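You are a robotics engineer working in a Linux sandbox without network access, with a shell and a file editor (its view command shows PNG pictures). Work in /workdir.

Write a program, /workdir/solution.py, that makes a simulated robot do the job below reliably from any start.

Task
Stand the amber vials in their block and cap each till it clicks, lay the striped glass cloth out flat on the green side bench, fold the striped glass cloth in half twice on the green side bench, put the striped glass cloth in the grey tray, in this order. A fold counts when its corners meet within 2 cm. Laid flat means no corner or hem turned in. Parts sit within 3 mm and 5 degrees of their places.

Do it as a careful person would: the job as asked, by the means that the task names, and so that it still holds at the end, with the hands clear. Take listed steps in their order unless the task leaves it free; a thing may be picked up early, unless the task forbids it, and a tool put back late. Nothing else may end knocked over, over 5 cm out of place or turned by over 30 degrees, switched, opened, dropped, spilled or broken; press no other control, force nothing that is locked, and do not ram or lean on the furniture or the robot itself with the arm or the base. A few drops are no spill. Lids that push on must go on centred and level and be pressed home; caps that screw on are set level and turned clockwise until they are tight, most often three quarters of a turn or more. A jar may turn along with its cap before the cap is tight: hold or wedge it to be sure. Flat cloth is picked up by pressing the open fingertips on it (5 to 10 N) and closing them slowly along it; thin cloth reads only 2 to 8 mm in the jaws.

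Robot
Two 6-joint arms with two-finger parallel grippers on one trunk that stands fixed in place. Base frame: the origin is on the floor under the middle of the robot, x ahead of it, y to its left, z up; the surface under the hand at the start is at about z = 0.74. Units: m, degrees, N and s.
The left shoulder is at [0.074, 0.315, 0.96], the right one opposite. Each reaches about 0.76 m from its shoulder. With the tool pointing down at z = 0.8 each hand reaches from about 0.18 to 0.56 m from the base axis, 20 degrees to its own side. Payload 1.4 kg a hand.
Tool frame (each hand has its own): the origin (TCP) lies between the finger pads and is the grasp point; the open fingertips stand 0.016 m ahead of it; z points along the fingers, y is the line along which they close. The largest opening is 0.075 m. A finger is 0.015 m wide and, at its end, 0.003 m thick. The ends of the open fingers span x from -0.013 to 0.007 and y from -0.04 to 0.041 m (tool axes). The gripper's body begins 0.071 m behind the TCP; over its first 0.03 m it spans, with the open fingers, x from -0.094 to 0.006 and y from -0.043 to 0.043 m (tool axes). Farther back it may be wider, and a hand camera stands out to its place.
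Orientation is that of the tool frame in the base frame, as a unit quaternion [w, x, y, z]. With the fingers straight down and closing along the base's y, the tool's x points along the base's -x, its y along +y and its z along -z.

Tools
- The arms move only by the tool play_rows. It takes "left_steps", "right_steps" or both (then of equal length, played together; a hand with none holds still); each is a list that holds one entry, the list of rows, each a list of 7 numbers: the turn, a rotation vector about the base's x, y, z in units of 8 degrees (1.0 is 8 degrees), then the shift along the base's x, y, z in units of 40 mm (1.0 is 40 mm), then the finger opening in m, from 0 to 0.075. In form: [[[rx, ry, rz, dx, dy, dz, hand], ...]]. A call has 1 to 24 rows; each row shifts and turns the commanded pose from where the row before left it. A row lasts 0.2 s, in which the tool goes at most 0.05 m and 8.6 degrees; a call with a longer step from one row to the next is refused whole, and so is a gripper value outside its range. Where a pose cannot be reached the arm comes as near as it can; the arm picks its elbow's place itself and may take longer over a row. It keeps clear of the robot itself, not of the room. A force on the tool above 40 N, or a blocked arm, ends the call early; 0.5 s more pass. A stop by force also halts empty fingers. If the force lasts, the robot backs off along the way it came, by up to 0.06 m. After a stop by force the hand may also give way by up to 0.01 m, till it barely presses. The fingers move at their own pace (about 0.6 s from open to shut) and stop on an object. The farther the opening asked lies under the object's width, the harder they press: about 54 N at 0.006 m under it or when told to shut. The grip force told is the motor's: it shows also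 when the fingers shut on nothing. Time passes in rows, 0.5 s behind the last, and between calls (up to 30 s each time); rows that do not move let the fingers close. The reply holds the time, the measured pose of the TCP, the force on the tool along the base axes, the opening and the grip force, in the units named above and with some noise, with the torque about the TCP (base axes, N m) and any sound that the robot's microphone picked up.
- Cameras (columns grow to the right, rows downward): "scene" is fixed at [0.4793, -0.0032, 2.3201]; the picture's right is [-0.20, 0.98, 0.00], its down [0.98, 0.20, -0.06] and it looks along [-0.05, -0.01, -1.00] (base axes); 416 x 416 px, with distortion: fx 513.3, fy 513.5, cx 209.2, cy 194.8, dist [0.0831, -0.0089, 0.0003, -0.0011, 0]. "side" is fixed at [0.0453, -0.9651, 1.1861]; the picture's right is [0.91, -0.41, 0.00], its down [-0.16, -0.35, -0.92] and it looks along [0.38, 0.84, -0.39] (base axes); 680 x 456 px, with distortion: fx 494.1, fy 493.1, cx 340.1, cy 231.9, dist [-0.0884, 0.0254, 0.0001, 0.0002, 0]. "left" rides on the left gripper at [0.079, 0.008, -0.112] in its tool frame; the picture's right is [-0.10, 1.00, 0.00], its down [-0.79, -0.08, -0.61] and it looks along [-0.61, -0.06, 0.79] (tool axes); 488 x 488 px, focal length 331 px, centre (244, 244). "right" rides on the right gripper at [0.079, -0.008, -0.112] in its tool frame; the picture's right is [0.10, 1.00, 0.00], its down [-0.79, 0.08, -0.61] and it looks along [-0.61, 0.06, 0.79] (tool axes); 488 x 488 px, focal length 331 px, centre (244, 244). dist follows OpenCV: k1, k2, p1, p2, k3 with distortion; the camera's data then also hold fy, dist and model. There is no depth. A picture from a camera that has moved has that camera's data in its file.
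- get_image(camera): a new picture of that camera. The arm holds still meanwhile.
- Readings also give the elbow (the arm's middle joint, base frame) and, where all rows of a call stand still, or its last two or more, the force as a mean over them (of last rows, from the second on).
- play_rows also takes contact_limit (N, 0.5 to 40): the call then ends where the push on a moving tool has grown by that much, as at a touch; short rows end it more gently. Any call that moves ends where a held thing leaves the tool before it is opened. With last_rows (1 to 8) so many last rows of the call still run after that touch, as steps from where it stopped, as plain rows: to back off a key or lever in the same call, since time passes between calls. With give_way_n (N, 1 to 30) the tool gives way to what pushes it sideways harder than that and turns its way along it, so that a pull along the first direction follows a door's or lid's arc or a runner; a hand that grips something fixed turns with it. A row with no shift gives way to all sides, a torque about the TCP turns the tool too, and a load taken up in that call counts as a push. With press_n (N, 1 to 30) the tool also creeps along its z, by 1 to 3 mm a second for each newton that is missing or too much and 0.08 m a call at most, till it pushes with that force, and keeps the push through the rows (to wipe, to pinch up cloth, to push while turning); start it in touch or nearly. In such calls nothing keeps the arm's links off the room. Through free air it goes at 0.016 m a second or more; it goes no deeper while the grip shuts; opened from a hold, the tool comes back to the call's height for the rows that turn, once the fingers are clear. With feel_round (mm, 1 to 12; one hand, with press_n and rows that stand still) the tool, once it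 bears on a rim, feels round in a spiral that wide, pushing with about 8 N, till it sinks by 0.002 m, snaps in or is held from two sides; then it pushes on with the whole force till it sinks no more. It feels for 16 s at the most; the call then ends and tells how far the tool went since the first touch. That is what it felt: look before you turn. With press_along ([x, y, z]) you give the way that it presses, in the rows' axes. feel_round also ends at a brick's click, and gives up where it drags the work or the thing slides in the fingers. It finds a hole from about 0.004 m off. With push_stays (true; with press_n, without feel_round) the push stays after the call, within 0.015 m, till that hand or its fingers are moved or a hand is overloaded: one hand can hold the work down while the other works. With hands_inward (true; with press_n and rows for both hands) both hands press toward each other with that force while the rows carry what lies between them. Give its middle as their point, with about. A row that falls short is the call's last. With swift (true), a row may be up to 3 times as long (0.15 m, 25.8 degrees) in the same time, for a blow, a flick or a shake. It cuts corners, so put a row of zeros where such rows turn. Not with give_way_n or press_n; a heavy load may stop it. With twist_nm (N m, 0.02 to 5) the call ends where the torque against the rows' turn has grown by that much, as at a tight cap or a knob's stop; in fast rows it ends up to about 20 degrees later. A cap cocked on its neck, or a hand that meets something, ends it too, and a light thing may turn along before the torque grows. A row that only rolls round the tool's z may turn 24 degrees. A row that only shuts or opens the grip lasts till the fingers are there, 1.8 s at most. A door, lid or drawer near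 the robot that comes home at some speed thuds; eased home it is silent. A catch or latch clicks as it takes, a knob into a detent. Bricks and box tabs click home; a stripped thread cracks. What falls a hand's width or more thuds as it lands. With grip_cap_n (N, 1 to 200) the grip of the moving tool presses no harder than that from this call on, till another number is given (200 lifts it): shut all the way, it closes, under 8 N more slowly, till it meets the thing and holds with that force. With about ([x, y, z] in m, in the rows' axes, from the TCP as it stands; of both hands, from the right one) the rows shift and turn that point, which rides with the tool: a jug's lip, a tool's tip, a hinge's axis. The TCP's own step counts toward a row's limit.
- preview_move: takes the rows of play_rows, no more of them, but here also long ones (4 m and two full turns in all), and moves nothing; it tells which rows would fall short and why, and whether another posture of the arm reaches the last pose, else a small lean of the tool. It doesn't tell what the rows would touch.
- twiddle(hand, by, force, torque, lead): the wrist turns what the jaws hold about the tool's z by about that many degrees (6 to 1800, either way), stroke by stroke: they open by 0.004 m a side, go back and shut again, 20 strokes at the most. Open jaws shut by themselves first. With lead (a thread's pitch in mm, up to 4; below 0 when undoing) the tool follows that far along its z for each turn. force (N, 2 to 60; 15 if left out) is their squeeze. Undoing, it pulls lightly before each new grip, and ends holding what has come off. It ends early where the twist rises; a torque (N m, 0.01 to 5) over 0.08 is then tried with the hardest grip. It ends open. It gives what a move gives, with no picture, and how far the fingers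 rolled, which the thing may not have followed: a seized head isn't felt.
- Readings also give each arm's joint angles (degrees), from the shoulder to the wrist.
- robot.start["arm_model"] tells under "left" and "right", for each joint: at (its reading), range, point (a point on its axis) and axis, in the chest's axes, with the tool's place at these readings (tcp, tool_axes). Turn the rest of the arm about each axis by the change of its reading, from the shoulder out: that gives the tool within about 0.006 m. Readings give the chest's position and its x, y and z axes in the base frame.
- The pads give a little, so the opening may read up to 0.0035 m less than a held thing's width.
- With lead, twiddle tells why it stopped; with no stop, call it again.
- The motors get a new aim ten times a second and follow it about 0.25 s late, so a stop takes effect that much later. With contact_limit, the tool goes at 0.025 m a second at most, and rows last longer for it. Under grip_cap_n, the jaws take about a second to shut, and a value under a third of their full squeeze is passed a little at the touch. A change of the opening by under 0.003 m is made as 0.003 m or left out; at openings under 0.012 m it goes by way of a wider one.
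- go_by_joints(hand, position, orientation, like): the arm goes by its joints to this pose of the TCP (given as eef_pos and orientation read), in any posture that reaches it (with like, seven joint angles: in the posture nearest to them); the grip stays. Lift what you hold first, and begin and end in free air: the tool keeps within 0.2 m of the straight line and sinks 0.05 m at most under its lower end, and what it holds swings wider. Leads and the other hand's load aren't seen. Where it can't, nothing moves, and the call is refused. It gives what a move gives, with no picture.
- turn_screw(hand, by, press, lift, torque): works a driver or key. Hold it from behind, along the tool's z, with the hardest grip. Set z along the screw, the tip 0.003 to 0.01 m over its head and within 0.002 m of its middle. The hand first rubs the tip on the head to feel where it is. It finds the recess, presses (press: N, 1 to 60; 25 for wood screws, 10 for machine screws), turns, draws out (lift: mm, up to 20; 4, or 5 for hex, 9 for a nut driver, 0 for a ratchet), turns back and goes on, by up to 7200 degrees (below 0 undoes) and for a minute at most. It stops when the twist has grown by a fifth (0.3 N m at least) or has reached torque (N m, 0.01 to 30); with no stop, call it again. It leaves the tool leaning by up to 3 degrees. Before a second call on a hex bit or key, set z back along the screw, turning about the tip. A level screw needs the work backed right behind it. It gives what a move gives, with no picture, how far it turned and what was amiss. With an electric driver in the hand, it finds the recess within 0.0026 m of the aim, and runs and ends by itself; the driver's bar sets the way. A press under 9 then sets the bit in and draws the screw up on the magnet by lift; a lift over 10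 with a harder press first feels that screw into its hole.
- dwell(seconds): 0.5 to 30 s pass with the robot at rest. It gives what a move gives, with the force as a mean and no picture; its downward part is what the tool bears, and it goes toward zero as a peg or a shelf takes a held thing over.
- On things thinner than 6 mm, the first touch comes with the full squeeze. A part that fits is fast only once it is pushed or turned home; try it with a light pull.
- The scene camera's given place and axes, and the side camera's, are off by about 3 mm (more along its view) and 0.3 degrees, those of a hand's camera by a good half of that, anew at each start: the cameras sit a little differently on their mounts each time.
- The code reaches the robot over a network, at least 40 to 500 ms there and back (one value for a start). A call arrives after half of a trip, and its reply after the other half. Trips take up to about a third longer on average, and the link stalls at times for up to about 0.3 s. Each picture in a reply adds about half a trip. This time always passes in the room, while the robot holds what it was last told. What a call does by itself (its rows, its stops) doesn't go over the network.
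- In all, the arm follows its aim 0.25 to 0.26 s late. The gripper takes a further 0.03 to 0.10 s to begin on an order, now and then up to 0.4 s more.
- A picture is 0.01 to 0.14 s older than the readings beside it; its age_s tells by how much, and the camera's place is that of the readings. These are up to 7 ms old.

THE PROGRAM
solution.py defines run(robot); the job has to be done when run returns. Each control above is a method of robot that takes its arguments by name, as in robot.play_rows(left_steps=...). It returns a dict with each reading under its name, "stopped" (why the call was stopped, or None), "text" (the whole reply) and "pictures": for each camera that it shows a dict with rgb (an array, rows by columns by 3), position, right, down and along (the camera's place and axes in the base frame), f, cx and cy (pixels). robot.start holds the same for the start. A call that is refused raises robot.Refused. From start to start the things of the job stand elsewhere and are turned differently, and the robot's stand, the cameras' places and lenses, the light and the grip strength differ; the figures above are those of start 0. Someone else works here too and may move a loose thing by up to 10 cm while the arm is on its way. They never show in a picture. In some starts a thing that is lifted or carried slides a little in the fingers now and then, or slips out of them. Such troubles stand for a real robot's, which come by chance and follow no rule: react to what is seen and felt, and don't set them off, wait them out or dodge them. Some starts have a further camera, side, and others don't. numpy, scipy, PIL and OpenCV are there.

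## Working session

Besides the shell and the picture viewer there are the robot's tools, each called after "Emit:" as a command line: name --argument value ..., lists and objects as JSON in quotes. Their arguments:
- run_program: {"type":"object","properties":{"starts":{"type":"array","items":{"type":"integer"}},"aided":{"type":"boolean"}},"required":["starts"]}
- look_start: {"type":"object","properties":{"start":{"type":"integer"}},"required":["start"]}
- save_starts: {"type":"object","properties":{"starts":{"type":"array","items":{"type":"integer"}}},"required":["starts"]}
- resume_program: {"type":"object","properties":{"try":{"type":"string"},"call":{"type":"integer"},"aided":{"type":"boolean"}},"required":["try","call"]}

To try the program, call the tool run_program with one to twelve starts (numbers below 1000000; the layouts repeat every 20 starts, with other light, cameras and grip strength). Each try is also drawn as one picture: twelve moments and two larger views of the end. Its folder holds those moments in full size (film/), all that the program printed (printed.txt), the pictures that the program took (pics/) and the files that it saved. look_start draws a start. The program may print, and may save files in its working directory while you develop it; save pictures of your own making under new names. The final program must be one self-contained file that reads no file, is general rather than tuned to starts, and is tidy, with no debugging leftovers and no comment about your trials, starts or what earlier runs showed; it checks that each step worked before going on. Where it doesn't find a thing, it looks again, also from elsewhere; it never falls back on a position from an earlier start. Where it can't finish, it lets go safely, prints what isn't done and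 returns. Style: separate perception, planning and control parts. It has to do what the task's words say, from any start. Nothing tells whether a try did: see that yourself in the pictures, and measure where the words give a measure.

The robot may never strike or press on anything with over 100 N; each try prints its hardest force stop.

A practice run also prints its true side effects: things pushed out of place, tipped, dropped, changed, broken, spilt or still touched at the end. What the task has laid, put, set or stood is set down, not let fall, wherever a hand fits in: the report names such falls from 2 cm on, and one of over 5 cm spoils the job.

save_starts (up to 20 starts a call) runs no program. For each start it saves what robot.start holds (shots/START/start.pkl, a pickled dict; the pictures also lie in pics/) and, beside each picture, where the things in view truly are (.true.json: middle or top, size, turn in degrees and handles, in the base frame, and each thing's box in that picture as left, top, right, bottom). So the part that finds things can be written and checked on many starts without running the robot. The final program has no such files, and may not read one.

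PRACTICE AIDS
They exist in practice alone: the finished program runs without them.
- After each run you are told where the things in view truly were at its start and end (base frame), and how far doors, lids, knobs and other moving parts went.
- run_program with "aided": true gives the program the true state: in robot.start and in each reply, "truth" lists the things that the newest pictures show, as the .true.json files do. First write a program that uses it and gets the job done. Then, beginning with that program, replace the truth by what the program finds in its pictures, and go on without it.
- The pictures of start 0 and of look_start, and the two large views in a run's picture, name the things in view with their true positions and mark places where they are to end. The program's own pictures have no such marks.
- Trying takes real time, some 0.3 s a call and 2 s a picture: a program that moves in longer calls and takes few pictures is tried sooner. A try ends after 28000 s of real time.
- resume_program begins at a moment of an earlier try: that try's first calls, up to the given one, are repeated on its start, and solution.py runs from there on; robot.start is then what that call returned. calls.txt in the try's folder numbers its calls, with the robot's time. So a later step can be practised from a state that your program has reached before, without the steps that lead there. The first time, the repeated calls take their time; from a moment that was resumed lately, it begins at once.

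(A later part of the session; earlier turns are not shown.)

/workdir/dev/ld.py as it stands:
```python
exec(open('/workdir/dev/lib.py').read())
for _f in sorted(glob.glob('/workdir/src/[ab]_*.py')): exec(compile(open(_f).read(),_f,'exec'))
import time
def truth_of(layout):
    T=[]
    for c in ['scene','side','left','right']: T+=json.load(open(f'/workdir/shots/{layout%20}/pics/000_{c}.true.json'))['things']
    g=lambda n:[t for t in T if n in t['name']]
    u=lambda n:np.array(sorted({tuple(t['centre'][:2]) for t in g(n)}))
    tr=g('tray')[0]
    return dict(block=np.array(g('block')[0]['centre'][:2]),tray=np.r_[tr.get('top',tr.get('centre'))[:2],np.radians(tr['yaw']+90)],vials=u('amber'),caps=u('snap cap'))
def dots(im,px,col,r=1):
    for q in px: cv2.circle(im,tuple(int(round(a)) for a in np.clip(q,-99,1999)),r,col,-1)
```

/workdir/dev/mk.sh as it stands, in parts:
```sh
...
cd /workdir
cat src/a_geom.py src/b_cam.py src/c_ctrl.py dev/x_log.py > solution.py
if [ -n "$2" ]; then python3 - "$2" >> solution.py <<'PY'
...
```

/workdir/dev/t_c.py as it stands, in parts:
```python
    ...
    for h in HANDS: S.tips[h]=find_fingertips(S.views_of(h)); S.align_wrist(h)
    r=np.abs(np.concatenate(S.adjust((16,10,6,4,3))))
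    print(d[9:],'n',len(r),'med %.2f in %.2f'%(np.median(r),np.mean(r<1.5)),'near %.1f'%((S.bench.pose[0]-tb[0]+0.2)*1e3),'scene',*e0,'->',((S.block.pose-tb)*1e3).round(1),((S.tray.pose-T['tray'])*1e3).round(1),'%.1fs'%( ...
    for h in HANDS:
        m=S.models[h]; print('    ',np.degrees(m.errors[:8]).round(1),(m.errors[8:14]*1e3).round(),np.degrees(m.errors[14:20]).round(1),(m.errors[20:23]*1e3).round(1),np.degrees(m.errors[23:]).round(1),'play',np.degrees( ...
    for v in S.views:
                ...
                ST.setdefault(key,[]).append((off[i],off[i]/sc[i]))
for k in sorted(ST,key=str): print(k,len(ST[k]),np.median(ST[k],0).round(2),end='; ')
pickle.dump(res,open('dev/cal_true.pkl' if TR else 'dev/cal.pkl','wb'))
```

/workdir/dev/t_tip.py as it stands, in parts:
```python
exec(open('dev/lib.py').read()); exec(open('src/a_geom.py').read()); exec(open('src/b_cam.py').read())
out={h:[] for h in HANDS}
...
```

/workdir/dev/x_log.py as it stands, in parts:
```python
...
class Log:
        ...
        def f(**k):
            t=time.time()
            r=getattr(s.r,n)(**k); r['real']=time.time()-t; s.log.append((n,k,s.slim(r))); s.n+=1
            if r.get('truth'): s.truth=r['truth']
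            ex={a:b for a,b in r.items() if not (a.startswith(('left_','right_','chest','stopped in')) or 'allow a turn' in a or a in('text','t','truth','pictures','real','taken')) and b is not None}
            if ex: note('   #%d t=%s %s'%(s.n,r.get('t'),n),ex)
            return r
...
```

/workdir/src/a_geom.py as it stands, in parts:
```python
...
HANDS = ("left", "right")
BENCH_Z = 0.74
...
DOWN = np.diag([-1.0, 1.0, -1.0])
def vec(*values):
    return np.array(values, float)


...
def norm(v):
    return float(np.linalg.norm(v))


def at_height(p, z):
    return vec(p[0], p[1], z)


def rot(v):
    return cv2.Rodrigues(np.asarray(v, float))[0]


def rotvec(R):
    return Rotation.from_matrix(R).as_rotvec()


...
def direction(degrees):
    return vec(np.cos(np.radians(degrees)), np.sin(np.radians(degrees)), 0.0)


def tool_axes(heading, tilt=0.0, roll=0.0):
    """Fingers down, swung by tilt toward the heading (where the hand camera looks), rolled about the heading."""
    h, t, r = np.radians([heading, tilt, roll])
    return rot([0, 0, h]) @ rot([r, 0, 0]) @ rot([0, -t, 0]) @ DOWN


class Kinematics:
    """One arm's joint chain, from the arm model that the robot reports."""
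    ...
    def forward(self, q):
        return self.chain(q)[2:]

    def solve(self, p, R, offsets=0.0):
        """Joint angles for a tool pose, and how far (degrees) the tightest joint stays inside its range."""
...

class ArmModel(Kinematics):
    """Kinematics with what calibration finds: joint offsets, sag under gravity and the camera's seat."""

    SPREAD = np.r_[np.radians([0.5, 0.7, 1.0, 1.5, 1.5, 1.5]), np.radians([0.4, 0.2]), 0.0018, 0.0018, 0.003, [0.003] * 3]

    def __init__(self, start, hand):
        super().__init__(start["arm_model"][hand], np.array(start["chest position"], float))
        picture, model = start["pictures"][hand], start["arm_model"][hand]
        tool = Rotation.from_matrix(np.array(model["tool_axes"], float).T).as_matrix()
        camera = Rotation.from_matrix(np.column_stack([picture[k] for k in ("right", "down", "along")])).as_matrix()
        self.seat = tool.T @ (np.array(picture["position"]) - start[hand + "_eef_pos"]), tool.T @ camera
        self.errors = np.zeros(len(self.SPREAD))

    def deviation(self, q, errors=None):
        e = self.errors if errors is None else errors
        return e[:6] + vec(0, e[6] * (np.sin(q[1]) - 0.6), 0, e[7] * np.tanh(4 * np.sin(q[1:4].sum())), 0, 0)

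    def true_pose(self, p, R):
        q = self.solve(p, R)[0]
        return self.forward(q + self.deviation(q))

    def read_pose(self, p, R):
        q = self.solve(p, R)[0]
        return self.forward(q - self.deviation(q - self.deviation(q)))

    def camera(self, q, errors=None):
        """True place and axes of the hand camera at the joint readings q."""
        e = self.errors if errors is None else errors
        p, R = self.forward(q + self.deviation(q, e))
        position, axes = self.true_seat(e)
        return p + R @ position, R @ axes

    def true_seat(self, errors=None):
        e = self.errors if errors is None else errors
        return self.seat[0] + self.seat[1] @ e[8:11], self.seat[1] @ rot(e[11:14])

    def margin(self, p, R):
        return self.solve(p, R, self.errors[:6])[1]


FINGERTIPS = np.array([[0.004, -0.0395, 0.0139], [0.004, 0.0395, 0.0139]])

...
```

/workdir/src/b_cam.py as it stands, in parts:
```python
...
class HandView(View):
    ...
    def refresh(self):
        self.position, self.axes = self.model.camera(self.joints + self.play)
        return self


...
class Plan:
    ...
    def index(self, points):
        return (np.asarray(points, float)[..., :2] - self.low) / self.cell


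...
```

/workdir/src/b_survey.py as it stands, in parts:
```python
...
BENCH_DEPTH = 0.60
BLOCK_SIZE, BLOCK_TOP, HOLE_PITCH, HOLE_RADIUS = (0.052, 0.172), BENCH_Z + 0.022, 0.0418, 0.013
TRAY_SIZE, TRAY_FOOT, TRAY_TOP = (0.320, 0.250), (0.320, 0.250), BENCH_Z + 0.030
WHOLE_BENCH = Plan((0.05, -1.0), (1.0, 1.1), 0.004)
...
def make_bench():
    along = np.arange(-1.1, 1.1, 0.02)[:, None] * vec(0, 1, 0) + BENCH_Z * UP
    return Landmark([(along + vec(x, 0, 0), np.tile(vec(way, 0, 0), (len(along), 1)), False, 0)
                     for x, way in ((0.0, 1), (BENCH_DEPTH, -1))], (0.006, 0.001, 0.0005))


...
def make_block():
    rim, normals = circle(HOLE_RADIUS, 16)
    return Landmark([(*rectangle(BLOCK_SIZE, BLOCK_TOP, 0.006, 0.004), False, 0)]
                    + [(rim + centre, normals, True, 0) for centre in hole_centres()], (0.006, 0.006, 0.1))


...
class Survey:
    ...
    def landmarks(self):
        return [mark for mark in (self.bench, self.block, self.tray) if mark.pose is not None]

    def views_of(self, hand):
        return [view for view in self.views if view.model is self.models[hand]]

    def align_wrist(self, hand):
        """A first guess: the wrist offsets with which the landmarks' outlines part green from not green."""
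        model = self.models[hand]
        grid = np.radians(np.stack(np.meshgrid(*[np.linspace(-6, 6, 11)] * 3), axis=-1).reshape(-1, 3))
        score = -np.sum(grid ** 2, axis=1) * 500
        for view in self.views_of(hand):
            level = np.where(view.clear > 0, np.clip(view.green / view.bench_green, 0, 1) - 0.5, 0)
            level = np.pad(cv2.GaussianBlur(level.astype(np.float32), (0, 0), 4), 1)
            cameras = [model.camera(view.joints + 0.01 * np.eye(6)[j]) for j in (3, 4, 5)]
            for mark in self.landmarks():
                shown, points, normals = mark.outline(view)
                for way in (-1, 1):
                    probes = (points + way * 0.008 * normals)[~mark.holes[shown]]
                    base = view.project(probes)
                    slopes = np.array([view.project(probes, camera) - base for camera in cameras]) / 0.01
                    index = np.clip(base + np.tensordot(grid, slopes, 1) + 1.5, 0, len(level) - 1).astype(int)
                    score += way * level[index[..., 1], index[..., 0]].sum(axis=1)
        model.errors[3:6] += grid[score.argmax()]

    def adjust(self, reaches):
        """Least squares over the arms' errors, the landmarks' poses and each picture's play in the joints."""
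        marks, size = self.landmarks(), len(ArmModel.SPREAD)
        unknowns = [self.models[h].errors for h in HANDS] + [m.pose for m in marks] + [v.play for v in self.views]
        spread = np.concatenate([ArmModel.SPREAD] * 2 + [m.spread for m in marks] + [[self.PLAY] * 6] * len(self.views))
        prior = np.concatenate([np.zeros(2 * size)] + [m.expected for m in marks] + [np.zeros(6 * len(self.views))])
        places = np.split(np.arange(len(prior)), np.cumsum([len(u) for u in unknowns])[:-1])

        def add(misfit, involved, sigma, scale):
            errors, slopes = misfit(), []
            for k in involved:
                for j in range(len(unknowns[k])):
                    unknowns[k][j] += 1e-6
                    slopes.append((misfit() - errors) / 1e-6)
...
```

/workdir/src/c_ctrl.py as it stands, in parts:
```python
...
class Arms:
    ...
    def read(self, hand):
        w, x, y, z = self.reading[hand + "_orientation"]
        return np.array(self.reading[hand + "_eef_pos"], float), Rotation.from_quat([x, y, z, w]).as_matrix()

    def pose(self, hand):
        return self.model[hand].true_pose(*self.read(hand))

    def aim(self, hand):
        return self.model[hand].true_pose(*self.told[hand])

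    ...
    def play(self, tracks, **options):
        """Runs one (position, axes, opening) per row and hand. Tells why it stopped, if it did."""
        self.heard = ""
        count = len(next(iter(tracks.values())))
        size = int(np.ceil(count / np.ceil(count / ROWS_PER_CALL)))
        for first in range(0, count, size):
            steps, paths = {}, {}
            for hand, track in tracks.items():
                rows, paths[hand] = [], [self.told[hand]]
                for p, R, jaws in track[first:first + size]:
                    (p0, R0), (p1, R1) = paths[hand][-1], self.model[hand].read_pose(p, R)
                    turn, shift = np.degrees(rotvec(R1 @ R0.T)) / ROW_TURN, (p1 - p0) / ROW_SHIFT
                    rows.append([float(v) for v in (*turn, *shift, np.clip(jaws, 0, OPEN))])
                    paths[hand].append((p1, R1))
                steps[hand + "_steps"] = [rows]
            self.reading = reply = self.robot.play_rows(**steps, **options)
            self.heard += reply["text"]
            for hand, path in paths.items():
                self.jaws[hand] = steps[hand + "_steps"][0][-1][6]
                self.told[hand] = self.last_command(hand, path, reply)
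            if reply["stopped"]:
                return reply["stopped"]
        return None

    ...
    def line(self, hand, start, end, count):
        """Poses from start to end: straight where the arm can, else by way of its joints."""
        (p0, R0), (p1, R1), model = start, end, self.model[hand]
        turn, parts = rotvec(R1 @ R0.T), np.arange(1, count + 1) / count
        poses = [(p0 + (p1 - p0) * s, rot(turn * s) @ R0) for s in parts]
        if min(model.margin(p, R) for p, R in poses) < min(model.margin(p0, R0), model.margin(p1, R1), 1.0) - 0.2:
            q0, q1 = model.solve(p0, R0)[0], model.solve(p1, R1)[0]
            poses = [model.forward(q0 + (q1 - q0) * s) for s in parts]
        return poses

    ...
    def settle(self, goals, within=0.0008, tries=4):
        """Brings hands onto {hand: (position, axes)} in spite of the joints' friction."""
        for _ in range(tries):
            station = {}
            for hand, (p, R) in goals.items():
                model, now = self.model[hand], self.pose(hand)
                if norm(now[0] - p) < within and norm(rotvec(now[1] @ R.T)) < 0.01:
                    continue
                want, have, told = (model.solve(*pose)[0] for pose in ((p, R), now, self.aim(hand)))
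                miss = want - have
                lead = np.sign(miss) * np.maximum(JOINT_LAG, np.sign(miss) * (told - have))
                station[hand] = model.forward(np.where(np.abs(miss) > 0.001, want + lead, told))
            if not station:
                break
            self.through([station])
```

```bash
cd /workdir && cat > dev/alt.py <<'EOF'
TRAY_FOOT=(0.3125,0.2445);HOLE_RADIUS=0.0128;BLOCK_SIZE=(0.0524,0.1724)
ArmModel.SPREAD=np.r_[ArmModel.SPREAD,[0.015 if M in 'ACD' else 0.05]*3]
def _cam(self,q,errors=None):
    e=self.errors; p,R=self.forward(q+self.deviation(q,e)); x=e[14:17]; sw=rot([0,0,q[0]*self.axes[0,2]])
    if M=='A': p=p+x
    if M=='C': p=p+R@x
    if M=='D': p=p+sw@x
    if M=='B': R=rot(sw@x)@R
    if M=='E': R=R@rot(x)
    a,b=self.true_seat(e); return p+R@a,R@b
ArmModel.camera=_cam
EOF
python3 - <<'EOF'
s=open('/workdir/dev/t_c.py').read()
import re
s=s.replace("np.degrees(m.errors[14:20]).round(1),(m.errors[20:23]*1e3).round(1),np.degrees(m.errors[23:]).round(1),'play',np.degrees(np.std([v.play for v in S.views_of(h)],0)).round(2)","(m.errors[14:]*1e3).round(),'chi %.0f %.0f'%(np.sum((m.errors/m.SPREAD)**2),np.sum(np.array([v.play for v in S.views_of(h)])**2)/S.PLAY**2)")
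s=s.replace("for k in sorted(ST","if os.environ.get('ST'):\n  for k in sorted(ST").replace("'scene',*e0,","")
open('/workdir/dev/t_c.py','w').write(s)
EOF
for M in A B C D; do (echo model $M; TR=1 K="M='$M';exec(open('dev/alt.py').read())" python3 dev/t_c.py runs/009_start{2,5,8,9}) > /tmp/o$M & [ $M = B ] && wait; done; wait; cat /tmp/o[ABCD]
```

```text
model A
start2 n 1899 med 0.21 in 0.98 near 0.4 -> [ 0.   0.  -0.1] [-0.3 -0.2 -2.3] 4.4s
     [ 0.2 -0.4  1.6 -0.1 -0.5 -0.4  0.3  0.1] [ 0.  2. -1. -2. -1. -1.] [9. 2. 2.] chi 6 15
     [ 0.1 -0.6  1.4  1.7  1.1 -0.4  0.6  0.3] [ 0. -0. -3. -1. -1. -1.] [13.  1.  0.] chi 11 16
start5 n 1860 med 0.17 in 0.97 near 1.0 -> [ 0.2 -0.1 -0.6] [-1.1  0.5  3. ] 4.8s
     [-0.6 -0.2  0.9  0.4 -1.2 -0.7  0.6  0.3] [-0. -2.  2. -1.  1.  0.] [ 7. -1.  0.] chi 10 17
     [ 0.6 -0.6  2.2  3.2 -0.3 -1.5 -0.4  0.1] [-3.  1.  3.  0. -1. -2.] [20. -4.  3.] chi 19 61
start8 n 1838 med 0.23 in 0.98 near -0.6 -> [-0.   0.1  0.4] [ 0.2 -0.9 -0.3] 4.0s
     [-0.4 -0.1  1.1 -1.3 -1.9 -2.7  0.4  0. ] [-1.  2.  2. -3. -0.  1.] [-1.  2.  4.] chi 11 14
     [ 0.8 -0.9  1.5  3.3  2.5 -1.2  0.7  0.2] [ 0.  3.  2. -0. -2. -2.] [22.  1. -5.] chi 26 31
start9 n 1706 med 0.18 in 0.98 near 0.1 -> [-0.2  0.1 -0.1] [ 1.  -0.4  1.7] 4.6s
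     [ 1.  -0.3  1.3  2.1  3.8  2.7  0.5  0.2] [ 1.  2. -3. -1.  3.  1.] [16. -4.  0.] chi 24 18
     [-0.3 -0.3 -0.3  0.2 -1.8 -0.5  0.4  0.1] [ 0. -1. -1. -2. -1.  0.] [-1. -5. -2.] chi 4 14
model B
start2 n 1907 med 0.26 in 0.98 near -4.1 -> [-2.  -0.1 -0.3] [-5.5 -1.4 -1.8] 4.9s
     [ 0.3  0.6 -0.6  1.  -0.  -0.5 -0.2  0.2] [-0.  2. -0.  1. -1. -1.] [-11.  -5.   3.] chi 5 51
     [-0.5 -0.2  0.4  1.1 -0.1 -0.8  0.   0.1] [ 0. -1. -2. -2. -1. -2.] [-23.  18.   0.] chi 4 91
start5 n 1854 med 0.24 in 0.96 near -5.2 -> [-2.1  0.4  0.7] [-7.5  3.3 -7. ] 4.1s
     [-0.3  0.4 -0.3  0.7 -0.9 -1.7  0.3  0.2] [-1. -2.  3.  2.  1.  1.] [-13.  -1.  24.] chi 7 44
     [-0.2 -1.3  1.6  0.9 -2.5 -1.3 -0.9 -0.2] [-3.  1.  3. -0. -1. -1.] [-38.  59.   4.] chi 21 232
start8 n 1797 med 0.25 in 0.98 near -1.1 -> [-0.2 -0.2 -0. ] [ -3.2  -1.4 -13.8] 3.9s
     [-0.2 -0.1  0.3 -0.3 -1.1 -3.4  0.2  0.1] [-1.  2.  2. -1. -1.  1.] [-18. -11.  15.] chi 9 9
     [-0.6  0.1  0.7  0.7  0.9 -2.4 -0.1  0. ] [-0.  3.  3. -1. -0. -0.] [-31.  37. -12.] chi 10 91
start9 n 1697 med 0.26 in 0.96 near -2.8 -> [-1.5  0.5  0.1] [-1.3  1.3 -0.3] 4.0s
     [ 0.8  1.1 -1.3  1.7  3.4  0.9 -0.4  0.2] [ 2.  2. -3.  0.  2.  2.] [-4. 18. 26.] chi 19 136
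     [-0.5 -0.  -0.2  0.6 -1.1 -0.9  0.2  0. ] [ 0. -1. -1. -1.  0.  1.] [ 12. -13.  -3.] chi 3 15
model C
start2 n 1907 med 0.26 in 0.99 near -4.2 -> [-2.  -0.2 -0.3] [-5.7 -1.4 -1.9] 4.6s
     [ 0.   0.8 -0.8  0.8 -0.5 -0.5 -0.2  0.2] [ 0.  2.  0. -0. -1. -2.] [ 2. -0. -1.] chi 5 48
     [-0.2 -0.1  0.7  1.5  0.9 -0.7 -0.1  0. ] [ 1. -0. -2.  2. -3. -3.] [-3.  2. -1.] chi 6 91
start5 n 1861 med 0.26 in 0.96 near -6.0 -> [-2.2  0.4  0.7] [-8.9  3.1 -3.6] 4.6s
     [-0.5  0.5 -0.6  1.  -1.5 -0.5  0.3  0.3] [-1. -2.  3.  0.  1.  1.] [1. 2. 1.] chi 8 45
     [ 0.5 -0.3  1.3  2.8 -0.4 -1.  -1.5 -0.5] [-2.  1.  3.  4. -4. -3.] [-4.  2. -3.] chi 36 230
start8 n 1794 med 0.25 in 0.98 near -1.2 -> [-0.3 -0.2  0.1] [-3.  -1.9 -6.5] 5.2s
     [-0.4  0.1  0.5 -0.9 -1.9 -2.7  0.3  0. ] [-1.  2.  3. -3. -2.  1.] [ 1.  2. -3.] chi 10 11
     [-0.3  0.8  0.2  2.2  2.6 -1.9 -0.4 -0. ] [ 1.  4.  3.  4. -4. -2.] [-4.  3. -1.] chi 20 115
start9 n 1711 med 0.28 in 0.97 near -3.4 -> [-1.6  0.7  0.1] [-1.6  1.   0.7] 3.6s
     [ 0.2  1.8 -2.6  3.   3.1  1.7 -0.7  0.4] [ 1.  2. -2.  1.  5.  3.] [ 2. -3.  0.] chi 35 147
     [-0.5 -0.5  0.3 -0.  -1.7 -0.7  0.5  0. ] [-0. -1. -1. -2.  1.  1.] [-0. -2.  1.] chi 6 16
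model D
start2 n 1906 med 0.25 in 0.98 near -3.9 -> [-1.9 -0.1 -0.3] [-5.2 -1.1 -2.6] 4.4s
     [ 0.2  0.3 -0.3  1.  -0.6 -0.3  0.1  0.2] [-0.  2. -1.  0. -1. -1.] [ 2.  1. -1.] chi 4 56
     [-0.7 -0.   0.6  1.7  1.3 -1.2  0.   0.2] [ 0. -1. -2. -2. -1. -1.] [4. 7. 2.] chi 8 87
start5 n 1861 med 0.24 in 0.96 near -5.0 -> [-1.9  0.3  0.6] [-7.1  3.7 -6.7] 4.9s
     [-0.9  0.2 -0.3  1.1 -1.4 -0.9  0.5  0.3] [-1. -2.  2.  0.  2.  1.] [ 2. -1. -2.] chi 11 50
     [-0.5 -0.4  1.7  3.3 -0.1 -1.8 -0.8 -0.1] [-3.  1.  3. -0. -1. -1.] [11. 10.  3.] chi 20 234
start8 n 1796 med 0.23 in 0.98 near -1.1 -> [-0.2 -0.  -0.1] [-2.8 -0.5 -9.4] 4.3s
     [-0.2  0.3  0.4 -1.3 -2.1 -2.5  0.   0.1] [-1.  2.  2. -2.  1.  2.] [-3.  4.  3.] chi 9 14
     [-0.8 -0.1  0.6  3.3  2.8 -2.2  0.2  0. ] [ 0.  3.  3. -1. -1. -0.] [12.  8. -4.] chi 19 88
start9 n 1706 med 0.24 in 0.97 near -2.8 -> [-1.5  0.2  0.3] [-1.4  1.3  3. ] 3.9s
     [-0.6  0.4 -1.4  3.8  3.6  1.1  0.2  0.3] [ 2.  2. -3. -1.  1.  0.] [ 9. -9. -6.] chi 22 153
     [-0.2  0.2 -0.4 -0.2 -1.9 -0.5  0.1 -0. ] [ 0. -1. -1.  0. -1.  0.] [-4. -6.  1.] chi 3 13
```

```bash
cd /workdir && python3 - <<'EOF'
s=open('src/a_geom.py').read()
i=s.index('class ArmModel'); j=s.index('FINGERTIPS =')
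s=s[:i]+'''class ArmModel(Kinematics):
    """Kinematics with what calibration finds: joint offsets, sag, the camera's seat and the base's place."""

    USUAL = np.r_[np.radians([0, -0.3, 0.8, 0, 0, 0, 0.45, 0.15]), np.zeros(9)]
    SPREAD = np.r_[np.radians([0.6, 0.5, 0.8, 2.0, 2.0, 2.0, 0.25, 0.15]), 0.0018, 0.0018, 0.0025, [0.003] * 3,
                   0.012, 0.005, 0.004]

    def __init__(self, start, hand):
        super().__init__(start["arm_model"][hand], np.array(start["chest position"], float))
        picture, model = start["pictures"][hand], start["arm_model"][hand]
        tool = Rotation.from_matrix(np.array(model["tool_axes"], float).T).as_matrix()
        camera = Rotation.from_matrix(np.column_stack([picture[k] for k in ("right", "down", "along")])).as_matrix()
        self.seat = tool.T @ (np.array(picture["position"]) - start[hand + "_eef_pos"]), tool.T @ camera
        self.errors = np.zeros(len(self.SPREAD))

    def deviation(self, q):
        e = self.errors
        return e[:6] + vec(0, e[6] * (np.sin(q[1]) - 0.6), 0, e[7] * np.tanh(4 * np.sin(q[1:4].sum())), 0, 0)

    def pose(self, q):
        """The tool's true pose at the joint readings q."""
        p, R = self.forward(q + self.deviation(q))
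        return p + self.errors[14:], R

    def joints(self, p, R):
        """The joint readings at which the tool truly has this pose."""
        q = self.solve(p - self.errors[14:], R)[0]
        return q - self.deviation(q - self.deviation(q))

    def margin(self, p, R):
        return self.solve(p - self.errors[14:], R, self.errors[:6])[1]

    def true_seat(self):
        return self.seat[0] + self.seat[1] @ self.errors[8:11], self.seat[1] @ rot(self.errors[11:14])

    def camera(self, p, R):
        position, axes = self.true_seat()
        return p + R @ position, R @ axes


'''+s[j:]
open('src/a_geom.py','w').write(s)
s=open('src/b_cam.py').read()
s=s.replace("self.model.camera(self.joints + self.play)","self.model.camera(*self.model.pose(self.joints + self.play))")
open('src/b_cam.py','w').write(s)
s=open('src/b_survey.py').read()
s=s.replace("model.camera(view.joints + 0.01 * np.eye(6)[j])","model.camera(*model.pose(view.joints + 0.01 * np.eye(6)[j]))")
s=s.replace("[np.zeros(2 * size)] +","[ArmModel.USUAL] * 2 +").replace("marks, size = self.landmarks(), len(ArmModel.SPREAD)","marks = self.landmarks()")
s=s.replace("(0.052, 0.172), BENCH_Z + 0.022, 0.0418, 0.013","(0.0525, 0.1724), BENCH_Z + 0.022, 0.0418, 0.0128").replace("(0.320, 0.250), (0.320, 0.250)","(0.320, 0.250), (0.3127, 0.2447)")
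open('src/b_survey.py','w').write(s)
s=open('src/c_ctrl.py').read()
s=s.replace("return self.model[hand].true_pose(*self.read(hand))","return self.true(hand, self.read(hand))").replace("return self.model[hand].true_pose(*self.told[hand])","return self.true(hand, self.told[hand])")
s=s.replace("    def pose(self, hand):","    def true(self, hand, read):\n        return self.model[hand].pose(self.model[hand].solve(*read)[0])\n\n    def pose(self, hand):")
s=s.replace("self.model[hand].read_pose(p, R)","self.model[hand].forward(self.model[hand].joints(p, R))")
s=s.replace("q0, q1 = model.solve(p0, R0)[0], model.solve(p1, R1)[0]","q0, q1 = model.joints(p0, R0), model.joints(p1, R1)").replace("[model.forward(q0 +","[model.pose(q0 +")
s=s.replace("(model.solve(*pose)[0] for pose in","(model.joints(*pose) for pose in").replace("station[hand] = model.forward(","station[hand] = model.pose(")
open('src/c_ctrl.py','w').write(s)
EOF
ST=1 TR=1 python3 dev/t_c.py runs/009_start{1,2,5,6,8,10,13,9} > /tmp/oA & python3 dev/t_c.py runs/009_start{1,2,5,6,8,10,13,9} > /tmp/oB; wait; cat /tmp/oA; echo; grep start /tmp/oB
cat > dev/t_e.py <<'EOF'
exec(open('dev/ld.py').read())
A=pickle.load(open('dev/cal.pkl','rb')); B=pickle.load(open('dev/cal_true.pkl','rb'))
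for (d,h),e in A.items():
    s=pickle.load(open(d+'/log.pkl','rb'))[0][2]; a,b=ArmModel(s,h),ArmModel(s,h); a.errors=e; b.errors=B[d,h]; o=[]; sg=1 if h=='left' else -1
    for r,be,t in ((0.2,-30,0),(0.4,0,0),(0.62,-25,35)):
        p=at_height(a.base,0.76)+r*direction(be*sg); R=tool_axes(be*sg,t); P,Q=b.pose(a.joints(p,R)); o+=[((P-p)*1e3).round(1),'%.2f'%np.degrees(norm(rotvec(Q@R.T)))]
    q=b.solve(np.array(s[h+'_eef_pos']),DOWN)[0]; q2=b.solve(vec(0.45,sg*0.3,0.8),DOWN)[0]
    print(d[9:],h,*o,'| raw at start',((b.pose(q)[0]-b.forward(q)[0])*1e3).round(),((b.pose(q2)[0]-b.forward(q2)[0])*1e3).round())
EOF
python3 dev/t_e.py
```

```text
start1 n 1916 med 0.25 in 0.99 near 0.4 -> [-0.1  0.2  0. ] [ 0.4 -1.2  8.7] 3.9s
     [ 0.4 -0.9  2.2 -1.8  0.9  4.3  0.8  0.1] [ 1. -1.  0. -4.  1. -1.] [5. 3. 2.] chi 30 23
     [ 0.9 -1.   0.9 -1.   3.2  2.5  0.7  0.2] [ 1. -1. -1. -1. -1. -1.] [ 1.  1. -2.] chi 23 21
start2 n 1900 med 0.20 in 0.98 near 0.3 -> [ 0.   0.  -0.1] [-0.4 -0.2 -2.1] 3.7s
     [ 0.2 -0.5  1.6  0.1 -0.5 -0.4  0.5  0.2] [ 0.  2. -0. -1. -1. -1.] [9. 2. 2.] chi 13 14
     [ 0.1 -0.6  1.4  1.6  1.2 -0.4  0.6  0.3] [ 0. -0. -3. -0. -1. -1.] [12.  1.  0.] chi 19 15
start5 n 1861 med 0.18 in 0.97 near 1.0 -> [ 0.1 -0.1 -0.6] [-1.1  0.8  3.5] 3.3s
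     [-0.6 -0.3  1.   0.4 -1.2 -0.8  0.7  0.3] [-0. -2.  2. -1.  1.  1.] [ 7. -1.  0.] chi 18 17
     [ 0.6 -0.6  1.9  3.5 -0.2 -1.5  0.   0.2] [-3.  1.  3.  1. -1. -1.] [21. -4.  1.] chi 22 61
start6 n 1864 med 0.19 in 0.98 near -0.8 -> [ 0.1  0.2 -0.1] [-0.5 -1.2  3.4] 3.4s
     [ 0.1 -0.3  0.5 -0.7 -0.6 -0.4  0.5  0.2] [-0.  0. -0. -2.  1.  1.] [0. 2. 0.] chi 8 16
     [-0.  -0.6 -0.3 -0.8  0.3 -0.3  0.3  0.1] [ 1. -1.  1. -3.  0. -1.] [-4. -0. -4.] chi 8 11
start8 n 1823 med 0.22 in 0.98 near -0.7 -> [-0.1  0.1  0.3] [ 0.2 -0.9  0. ] 4.1s
     [-0.4 -0.3  1.1 -1.2 -2.  -2.7  0.5  0.1] [-1.  2.  2. -2.  0.  1.] [-0.  2.  2.] chi 14 13
     [ 0.8 -0.8  1.7  3.1  2.5 -1.1  0.7  0.2] [ 0.  3.  2. -1. -2. -2.] [22.  1. -4.] chi 33 31
start10 n 1650 med 0.27 in 0.99 near -1.0 -> [ 0.1 -0.1 -0. ] [-0.5  0.5  4.7] 3.7s
     [ 0.3  0.   0.8 -1.4  0.2 -0.7  0.5  0.2] [ 0.  1. -2. -0. -2. -0.] [-2.  2.  3.] chi 10 18
     [ 0.4 -0.2 -0.2  1.3  1.3 -3.1  0.3  0.1] [ 1. -3.  0. -1. -0. -0.] [ 5.  4. -2.] chi 10 14
start13 n 1693 med 0.22 in 0.98 near -1.5 -> [-0.1 -0.1  0.6] [ 0.9  0.4 -1.9] 3.4s
     [ 0.2 -0.1  0.7  1.9 -0.5  3.8  0.7  0.2] [ 2.  0. -0. -4.  2.  2.] [12.  6. -0.] chi 21 19
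     [ 0.  -0.5  0.6 -0.8 -0.3 -0.   0.4  0.1] [ 1. -1.  2.  0.  1. -1.] [ 0. -2. -0.] chi 8 18
start9 n 1709 med 0.18 in 0.98 near 0.1 -> [-0.2  0.1 -0.1] [ 1.  -0.3  1.4] 3.4s
     [ 1.  -0.5  1.3  2.2  3.9  2.8  0.6  0.2] [ 2.  2. -3. -1.  2.  1.] [17. -4. -0.] chi 27 17
     [-0.3 -0.5  0.3 -0.3 -1.8 -0.6  0.5  0.2] [ 0. -1. -1. -1. -1.  0.] [-1. -5. -1.] chi 10 14
('b', (-1, 0), 0) 642 [0.23 0.86]; ('b', (1, 0), 0) 1130 [-0.01 -0.02]; ('k', 'hole', 0) 4246 [-0.09 -0.08]; ('k', 0, 0) 1113 [0.05 0.04]; ('k', 1, 0) 3854 [0.07 0.07]; ('t', 0, -1) 1610 [0.03 0.03]; ('t', 0, 1) 572 [0.08 0.1 ]; ('t', 1, -1) 788 [0.02 0.04]; ('t', 1, 1) 458 [0.12 0.12]; 
start1 n 1914 med 0.24 in 0.99 near -5.1 -> [-5.7  2.6 -0.3] [-5.  -1.7  9. ] 3.6s
start2 n 1900 med 0.20 in 0.98 near -3.0 -> [-3.2 -3.  -0.8] [-3.8 -3.3 -2.4] 3.7s
start5 n 1841 med 0.18 in 0.97 near -4.9 -> [-4.4  1.1 -0.3] [-8.5  7.9  9.5] 3.7s
start6 n 1865 med 0.19 in 0.98 near 0.5 -> [ 1.5  2.6 -0.1] [ 0.7 -1.   3.6] 3.6s
start8 n 1819 med 0.24 in 0.96 near 2.5 -> [2.7 0.8 0.1] [ 1.5  1.2 -7.1] 3.8s
start10 n 1649 med 0.27 in 0.99 near -3.9 -> [-2.8 -3.8 -0.4] [-3.5 -2.   5. ] 4.1s
start13 n 1690 med 0.22 in 0.98 near -4.7 -> [-3.6 -4.4  3.7] [-2.  -3.3 -1.7] 3.7s
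start9 n 1710 med 0.18 in 0.98 near -5.9 -> [-6.5  0.9 -0.6] [-4.8 -0.5  2.2] 3.4s
start1 left [ 5.9 -2.6 -0.1] 0.02 [ 5.7 -2.4 -0.1] 0.03 [ 5.6 -2.3 -0.2] 0.04 | raw at start [ 3.  1. -2.] [ 2.  0. -1.]
start1 right [ 5.9  0.6 -0.4] 0.02 [ 5.8  0.4 -0.2] 0.02 [ 5.7  0.3 -0.2] 0.02 | raw at start [ 4.  0. -1.] [ 2. -0.  0.]
start2 left [ 3.3  3.  -0. ] 0.03 [ 3.3  3.  -0. ] 0.03 [ 3.4  3.1 -0. ] 0.03 | raw at start [ 2. -0. -1.] [ 1.  0. -0.]
start2 right [3.3 3.  0.1] 0.02 [3.4 3.1 0.1] 0.02 [3.3 3.1 0. ] 0.02 | raw at start [  6. -10.  -1.] [-1. -2.  1.]
start5 left [ 4.1 -0.9 -0. ] 0.17 [ 4.7 -1.4  0.8] 0.22 [ 4.3 -2.1  1.9] 0.28 | raw at start [ 3. -4. -1.] [ 1.  0. -1.]
start5 right [ 8.5 -5.9  0.4] 0.36 [ 8.1 -7.8  0.7] 0.38 [10.3 -8.8  1.4] 0.40 | raw at start [ -0. -14.   1.] [-4. -1.  3.]
start6 left [-1.4 -2.2 -0.1] 0.03 [-1.5 -2.3 -0.1] 0.03 [-1.2 -2.1 -0.2] 0.02 | raw at start [-0.  0.  0.] [ 1.  0. -0.]
start6 right [-1.  -0.1 -0.2] 0.02 [-1.1 -0.2 -0.1] 0.01 [-0.9 -0.3 -0.1] 0.02 | raw at start [-0.  2.  1.] [ 3. -1.  1.]
start8 left [-2.7 -1.7  0. ] 0.05 [-2.8 -1.1 -0. ] 0.05 [-3.5 -1.3 -0. ] 0.06 | raw at start [ 3.  2. -1.] [-1.  1. -0.]
start8 right [-0.1 -1.1 -0.1] 0.49 [-1.3 -2.2 -0.9] 0.52 [-1.9 -2.3 -2.2] 0.59 | raw at start [ 11. -17.  -4.] [ 0. -2. -1.]
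start10 left [2.5 3.3 0.1] 0.03 [ 2.6  3.3 -0. ] 0.04 [ 2.4  3.2 -0. ] 0.05 | raw at start [1. 4. 0.] [-1.  0. -2.]
start10 right [ 3.   2.5 -0. ] 0.03 [ 3.   2.5 -0.2] 0.02 [ 3.   2.6 -0.2] 0.01 | raw at start [ 3. -3.  0.] [2. 1. 1.]
start13 left [3.7 4.1 0.1] 0.10 [3.5 4.3 0. ] 0.10 [ 3.3  4.3 -0.1] 0.10 | raw at start [ 2. -4.  1.] [-0. -0. -0.]
start13 right [2.9 3.9 0.1] 0.03 [2.9 3.8 0. ] 0.03 [2.9 3.8 0.1] 0.02 | raw at start [ 0. -1.  1.] [ 1. -1.  0.]
start9 left [ 6.3 -0.9 -0. ] 0.02 [ 6.2 -0.7 -0. ] 0.03 [ 6.2 -0.7 -0.1] 0.03 | raw at start [ 1. -8.  1.] [ 0. -1.  0.]
start9 right [ 6.1  0.3 -0.1] 0.05 [6.1 0.2 0.1] 0.05 [6.3 0.  0.2] 0.06 | raw at start [-3. -2.  2.] [-0. -2.  1.]
```

```bash
cd /workdir && python3 - <<'EOF'
s=open('src/a_geom.py').read()
s=s.replace("0.012, 0.005, 0.004]","[0.002] * 3]").replace('''"""Kinematics with what calibration finds: joint offsets, sag, the camera's seat and the base's place."""''','''"""Kinematics with what calibration finds: joint offsets, sag, the camera's seat and the error at mid-reach."""''')
s=s.replace('''        self.errors = np.zeros(len(self.SPREAD))

''','''        self.errors = np.zeros(len(self.SPREAD))
        self.middle = vec(self.base[0] + 0.39, self.base[1], 0.8)
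        self.middle_joints, self.shifts = self.solve(self.middle, DOWN)[0], {}

    def shift(self):
        """The offset of the whole arm with which its error at mid-reach is the calibrated one."""
        key, q = self.errors[:8].tobytes(), self.middle_joints
        if key not in self.shifts:
            self.shifts = {key: self.middle - self.forward(q + self.deviation(q))[0]}
        return self.shifts[key] + self.errors[14:]

''')
s=s.replace("return p + self.errors[14:], R","return p + self.shift(), R").replace("p - self.errors[14:]","p - self.shift()")
open('src/a_geom.py','w').write(s)
s=open('src/b_survey.py').read()
s=s.replace("(0.006, 0.001, 0.0005)","(0.015, 0.001, 0.0005)").replace("(0.006, 0.006, 0.1)","(0.012, 0.012, 0.1)")
open('src/b_survey.py','w').write(s)
EOF
TR=1 python3 dev/t_c.py runs/009_start{1,2,5,6,8,10,13,9} > /tmp/oA & python3 dev/t_c.py runs/009_start{1,2,5,6,8,10,13,9} > /tmp/oB; wait; cat /tmp/oB; python3 dev/t_e.py | cut -d'|' -f1
```

```text
start1 n 1916 med 0.24 in 0.99 near -1.4 -> [-2.1  1.6 -0.2] [-1.4 -2.6  8.8] 3.9s
     [ 0.4 -0.9  2.3 -2.   0.9  4.3  0.7  0.1] [ 1. -1.  0. -3.  1. -1.] [-1.  1. -0.] chi 29 21
     [ 0.9 -1.   0.8 -0.9  3.2  2.6  0.7  0.2] [ 1. -1. -1. -1. -1. -1.] [ 0. -1.  0.] chi 22 18
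start2 n 1899 med 0.20 in 0.98 near 0.5 -> [ 0.2  0.5 -0.5] [-0.2  0.5 -2.2] 3.9s
     [ 0.2 -0.5  1.7 -0.  -0.5 -0.4  0.5  0.2] [ 0.  2. -0. -1. -1. -1.] [ 1.  1. -0.] chi 13 14
     [ 0.1 -0.6  1.2  1.8  1.2 -0.4  0.6  0.3] [ 0. -0. -3. -0. -1. -1.] [-1. -1.  1.] chi 18 15
start5 n 1873 med 0.17 in 0.97 near 0.3 -> [-0.2  1.3 -4. ] [-1.1  1.2  1.3] 3.7s
     [-0.6 -0.3  0.9  0.4 -1.1 -0.8  0.7  0.3] [-0. -2.  2. -1.  1.  0.] [ 0.  1. -1.] chi 18 16
     [ 0.1 -0.6  1.8  4.1  0.2 -1.8  0.5  0.3] [-3.  1.  2.  1. -0. -1.] [-1. -1.  1.] chi 24 13
start6 n 1864 med 0.18 in 0.98 near -2.5 -> [-1.4  1.7 -0.2] [-2.3 -1.4  3.5] 4.1s
     [ 0.2 -0.3  0.4 -0.7 -0.5 -0.4  0.5  0.2] [-0.  0. -0. -2.  0.  1.] [-1.  2. -0.] chi 8 16
     [ 0.  -0.6 -0.4 -0.7  0.3 -0.2  0.3  0.1] [ 1. -1.  1. -3.  0. -1.] [ 1. -1.  0.] chi 7 11
start8 n 1815 med 0.23 in 0.96 near 0.8 -> [ 1.  -0.6  0.1] [-0.4  0.  -7.3] 3.8s
     [-0.4 -0.4  1.5 -1.4 -1.9 -2.7  0.5  0.1] [-1.  2.  2. -3.  0.  2.] [-0.  1. -0.] chi 16 13
     [ 0.8 -1.3  1.9  3.1  2.3 -0.7  0.5  0.1] [-0.  3.  2. -1.  0.  0.] [ 1. -1. -0.] chi 27 21
start10 n 1649 med 0.27 in 0.99 near -1.6 -> [-0.4 -1.6 -0.6] [-1.3  0.2  5. ] 4.1s
     [ 0.3  0.   0.9 -1.5  0.3 -0.8  0.5  0.2] [ 0.  1. -2.  0. -2.  0.] [-1. -1. -1.] chi 10 17
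     [ 0.4 -0.3 -0.3  1.4  1.3 -3.1  0.3  0.1] [ 1. -3.  0. -1. -0. -0.] [1. 1. 0.] chi 10 15
start13 n 1687 med 0.22 in 0.98 near -1.9 -> [-0.8  0.2  3.9] [ 0.8  1.  -1.4] 3.5s
     [ 0.2 -0.2  0.8  2.  -0.6  3.9  0.7  0.2] [ 2.  0. -0. -4.  2.  2.] [-1. -0. -0.] chi 19 16
     [ 0.1 -0.5  0.7 -0.9 -0.3  0.   0.5  0.1] [ 1. -1.  2.  0.  1. -1.] [ 1. -0.  1.] chi 8 18
start9 n 1652 med 0.19 in 0.97 near 0.1 -> [0.1 1.4 0.9] [1.2 0.2 1.7] 3.7s
     [ 0.6 -0.3  1.4  1.7  3.7  2.3  0.4  0.2] [ 2.  2. -2.  0.  2.  1.] [-0.  1.  0.] chi 19 28
     [-0.2 -0.4  0.2 -0.2 -1.8 -0.5  0.5  0.2] [ 0. -1. -1. -1. -1.  0.] [-0. -1.  1.] chi 9 14
start1 left [ 1.9 -1.4  0.1] 0.03 [ 1.8 -1.3 -0.1] 0.04 [ 1.9 -1.1 -0.3] 0.05 
start1 right [1.2 0.9 0.1] 0.04 [ 1.3  1.1 -0.1] 0.04 [ 1.7  0.8 -0.2] 0.03 
start2 left [-0.1 -0.4 -0. ] 0.02 [-0.2 -0.4 -0. ] 0.02 [-0.1 -0.3 -0. ] 0.01 
start2 right [-0.1 -0.4  0.1] 0.01 [-0.1 -0.3  0.1] 0.01 [-0.1 -0.3  0.1] 0.01 
start5 left [ 0.  -1.1 -0. ] 0.14 [ 0.1 -1.1 -0. ] 0.14 [ 0.5 -0.9  0.1] 0.13 
start5 right [-3.9 -0.6  0.1] 0.50 [-1.5  0.6  1.1] 0.63 [-4.4  2.8  3.3] 0.90 
start6 left [ 1.2 -1.2  0.1] 0.04 [ 1.2 -1.3 -0. ] 0.04 [ 1.6 -1.1 -0.2] 0.03 
start6 right [1.1 0.1 0.2] 0.02 [1.2 0.3 0.1] 0.03 [ 1.6  0.2 -0.1] 0.02 
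start8 left [-0.8  0.1 -0. ] 0.03 [-0.8  0.4  0. ] 0.04 [-1.1  0.3  0.1] 0.03 
start8 right [0.2 0.4 0.7] 0.24 [-0.4  0.1 -0.1] 0.27 [-0.4 -0.3 -1.1] 0.33 
start10 left [-0.   1.1  0.2] 0.04 [ 0.1  1.  -0. ] 0.05 [-0.2  0.9 -0. ] 0.07 
start10 right [0.4 0.2 0.2] 0.04 [ 0.4  0.3 -0.1] 0.03 [ 0.6  0.3 -0.2] 0.02 
start13 left [ 0.6 -0.2  0.2] 0.11 [ 0.5 -0.1  0.1] 0.11 [ 0.4 -0.2 -0. ] 0.10 
start13 right [ 0.  -0.3  0.2] 0.03 [ 0.1 -0.4  0.1] 0.03 [ 0.2 -0.5  0.1] 0.02 
start9 left [-0.1 -1.2 -0. ] 0.03 [-0.2 -1.2  0. ] 0.03 [-0.2 -1.1 -0.1] 0.04 
start9 right [-0.  -0.2 -0.2] 0.04 [-0.1 -0.4  0.1] 0.04 [-0.  -0.5  0.2] 0.05 
```

```bash
cd /workdir && python3 - <<'EOF'
s=open('src/b_survey.py').read()
s=s.replace('''            cameras = [model.camera(*model.pose(view.joints + 0.01 * np.eye(6)[j])) for j in (3, 4, 5)]
''','''            cameras = []
            for joint in (3, 4, 5):
                model.errors[joint] += 0.01
                cameras.append(model.camera(*model.pose(view.joints)))
                model.errors[joint] -= 0.01
''')
open('src/b_survey.py','w').write(s)
s=open('src/a_geom.py').read()
s=s.replace("self.errors = np.zeros(len(self.SPREAD))","self.errors = self.USUAL.copy()")
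open('src/a_geom.py','w').write(s)
EOF
sed -i 's/S.adjust((16,10,6,4,3))/S.adjust((18,14,10,10,6,4,3))/' dev/t_c.py; python3 dev/t_c.py runs/009_start{5,8,9}
cat > dev/t_lag.py <<'EOF'
exec(open('dev/ld.py').read())
def rd(r,h): w,x,y,z=r[h+'_orientation']; return np.array(r[h+'_eef_pos']),Rotation.from_quat([x,y,z,w]).as_matrix()
for d in sys.argv[1:]:
    L=pickle.load(open(d+'/log.pkl','rb')); s=L[0][2]
    for h in HANDS:
        k=Kinematics(s['arm_model'][h],np.array(s['chest position'])); p,R=rd(s,h); E=[];D=[];last=k.solve(p,R)[0]
        for n,a,r in L[1:]:
            if n!='play_rows' or h+'_steps' not in a: continue
            qs=[k.solve(p,R)[0]]
            for row in a[h+'_steps'][0]: p=p+0.04*np.array(row[3:6]); R=rot(np.radians(8*np.array(row[:3])))@R; qs.append(k.solve(p,R)[0])
            if r['stopped'] or any(x.startswith(h+' hand') for x in r): p,R=rd(r,h); continue
            q=k.solve(*rd(r,h))[0]; E.append(np.degrees(qs[-1]-q)); mv=np.degrees(qs[-1]-qs[max(len(qs)-4,0)]); D.append(np.where(abs(mv)>1.5,np.sign(mv),0))
        E=np.array(E);D=np.array(D)
        if len(E)<3: continue
        print(d[5:],h,len(E),' '.join('%5.2f/%5.2f(%.2f)'%(np.median(E[D[:,j]>0,j]),np.median(E[D[:,j]<0,j]),np.mean([np.std(E[D[:,j]==g,j]) for g in(1,-1)])) for j in range(6)))
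EOF
python3 dev/t_lag.py runs/003* runs/009_start{1,2,5,8} 2>/dev/null
```

```text
start5 n 1873 med 0.17 in 0.97 near 0.3 -> [-0.2  1.2 -4. ] [-1.1  1.2  1.3] 4.2s
     [-0.6 -0.3  0.9  0.4 -1.1 -0.8  0.7  0.3] [-0. -2.  2. -1.  1.  0.] [ 0.  1. -1.] chi 19 16
     [ 0.1 -0.6  1.8  4.1  0.2 -1.8  0.5  0.3] [-3.  1.  2.  1. -0. -1.] [-1. -1.  1.] chi 24 13
start8 n 1841 med 0.23 in 0.97 near -0.4 -> [0.3 0.8 1.6] [ 0.2 -0.7  0.2] 4.2s
     [-0.4 -0.2  1.1 -1.3 -2.  -2.7  0.5  0.1] [-1.  2.  2. -2.  0.  1.] [-1.  2. -0.] chi 13 13
     [ 0.9 -1.   1.5  3.4  2.5 -1.1  0.7  0.3] [ 0.  3.  2. -0. -2. -2.] [ 1. -1. -1.] chi 32 31
start9 n 1712 med 0.18 in 0.98 near -0.1 -> [-0.6  1.8 -0.7] [1.  0.7 1.9] 4.5s
     [ 1.1 -0.5  1.5  2.1  3.9  2.8  0.6  0.2] [ 2.  2. -3. -1.  2.  1.] [-0.  1.  0.] chi 25 17
     [-0.2 -0.4  0.1 -0.1 -1.8 -0.5  0.5  0.2] [ 0. -1. -1. -1. -1.  0.] [-0. -1.  1.] chi 9 14
003_start0 left 53  0.43/-0.15(0.11)  0.79/-0.74(0.30)  0.57/-0.66(0.39)  0.47/-0.59(0.34)  0.64/-0.48(0.14)  0.44/-0.24(0.13)
003_start10 left 52  0.29/-0.74(0.31)  0.58/-1.18(0.47)  0.62/-0.39(0.63)  0.32/-0.85(0.71)  0.51/-1.26(0.47) -0.37/-2.02(0.59)
003_start6 left 51  0.13/-0.38(0.24)  0.58/-1.26(0.33)  0.73/-0.68(0.49)  0.52/-0.88(0.52)  0.40/-1.22(0.52) -0.16/-1.30(0.40)
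009_start1 left 10  0.20/-0.18(0.17)  0.70/-0.87(0.09)  0.52/-0.90(0.24)  0.75/-0.50(0.31)  0.42/-0.55(0.00)  0.63/-0.14(0.08)
009_start1 right 10  0.06/-0.34(0.21)  0.61/-0.49(0.26)  0.70/-0.95(0.71) -0.10/-0.17(0.39)  0.29/-0.67(0.00)  0.30/-0.66(0.12)
009_start2 left 10  0.17/-0.23(0.08)  0.48/-0.89(0.25)  0.61/-0.46(0.18)  0.53/-0.38(0.11)  0.45/-0.43(0.00)  0.61/-0.35(0.15)
009_start2 right 10 -0.12/-0.32(0.08)  0.84/-0.77(0.23)  0.44/-1.05(0.45)  0.98/-0.37(0.31)  0.26/-0.70(0.01)  0.46/-0.46(0.13)
009_start5 left 10  0.17/-0.35(0.13)  0.34/-0.94(0.24)  0.69/-0.26(0.43)  0.67/-0.56(0.30)  0.48/-0.68(0.00)  0.31/-0.96(0.28)
009_start5 right 9  0.19/-0.18(0.22)  1.12/-0.52(0.59)  0.82/-1.18(0.46)  1.88/ 0.08(1.01)  0.68/  nan(nan)  0.65/ 0.05(0.14)
009_start8 left 10  0.27/-0.13(0.11)  0.93/-0.78(0.28)  1.02/-0.96(0.30)  0.46/-1.00(0.11)  0.61/-0.66(0.00)  0.45/-0.36(0.22)
009_start8 right 10  0.24/-0.08(0.17)  0.74/-0.82(0.25)  0.27/-0.60(0.38)  0.39/-0.16(0.34)  0.51/-0.45(0.05)  0.55/-0.48(0.13)
```

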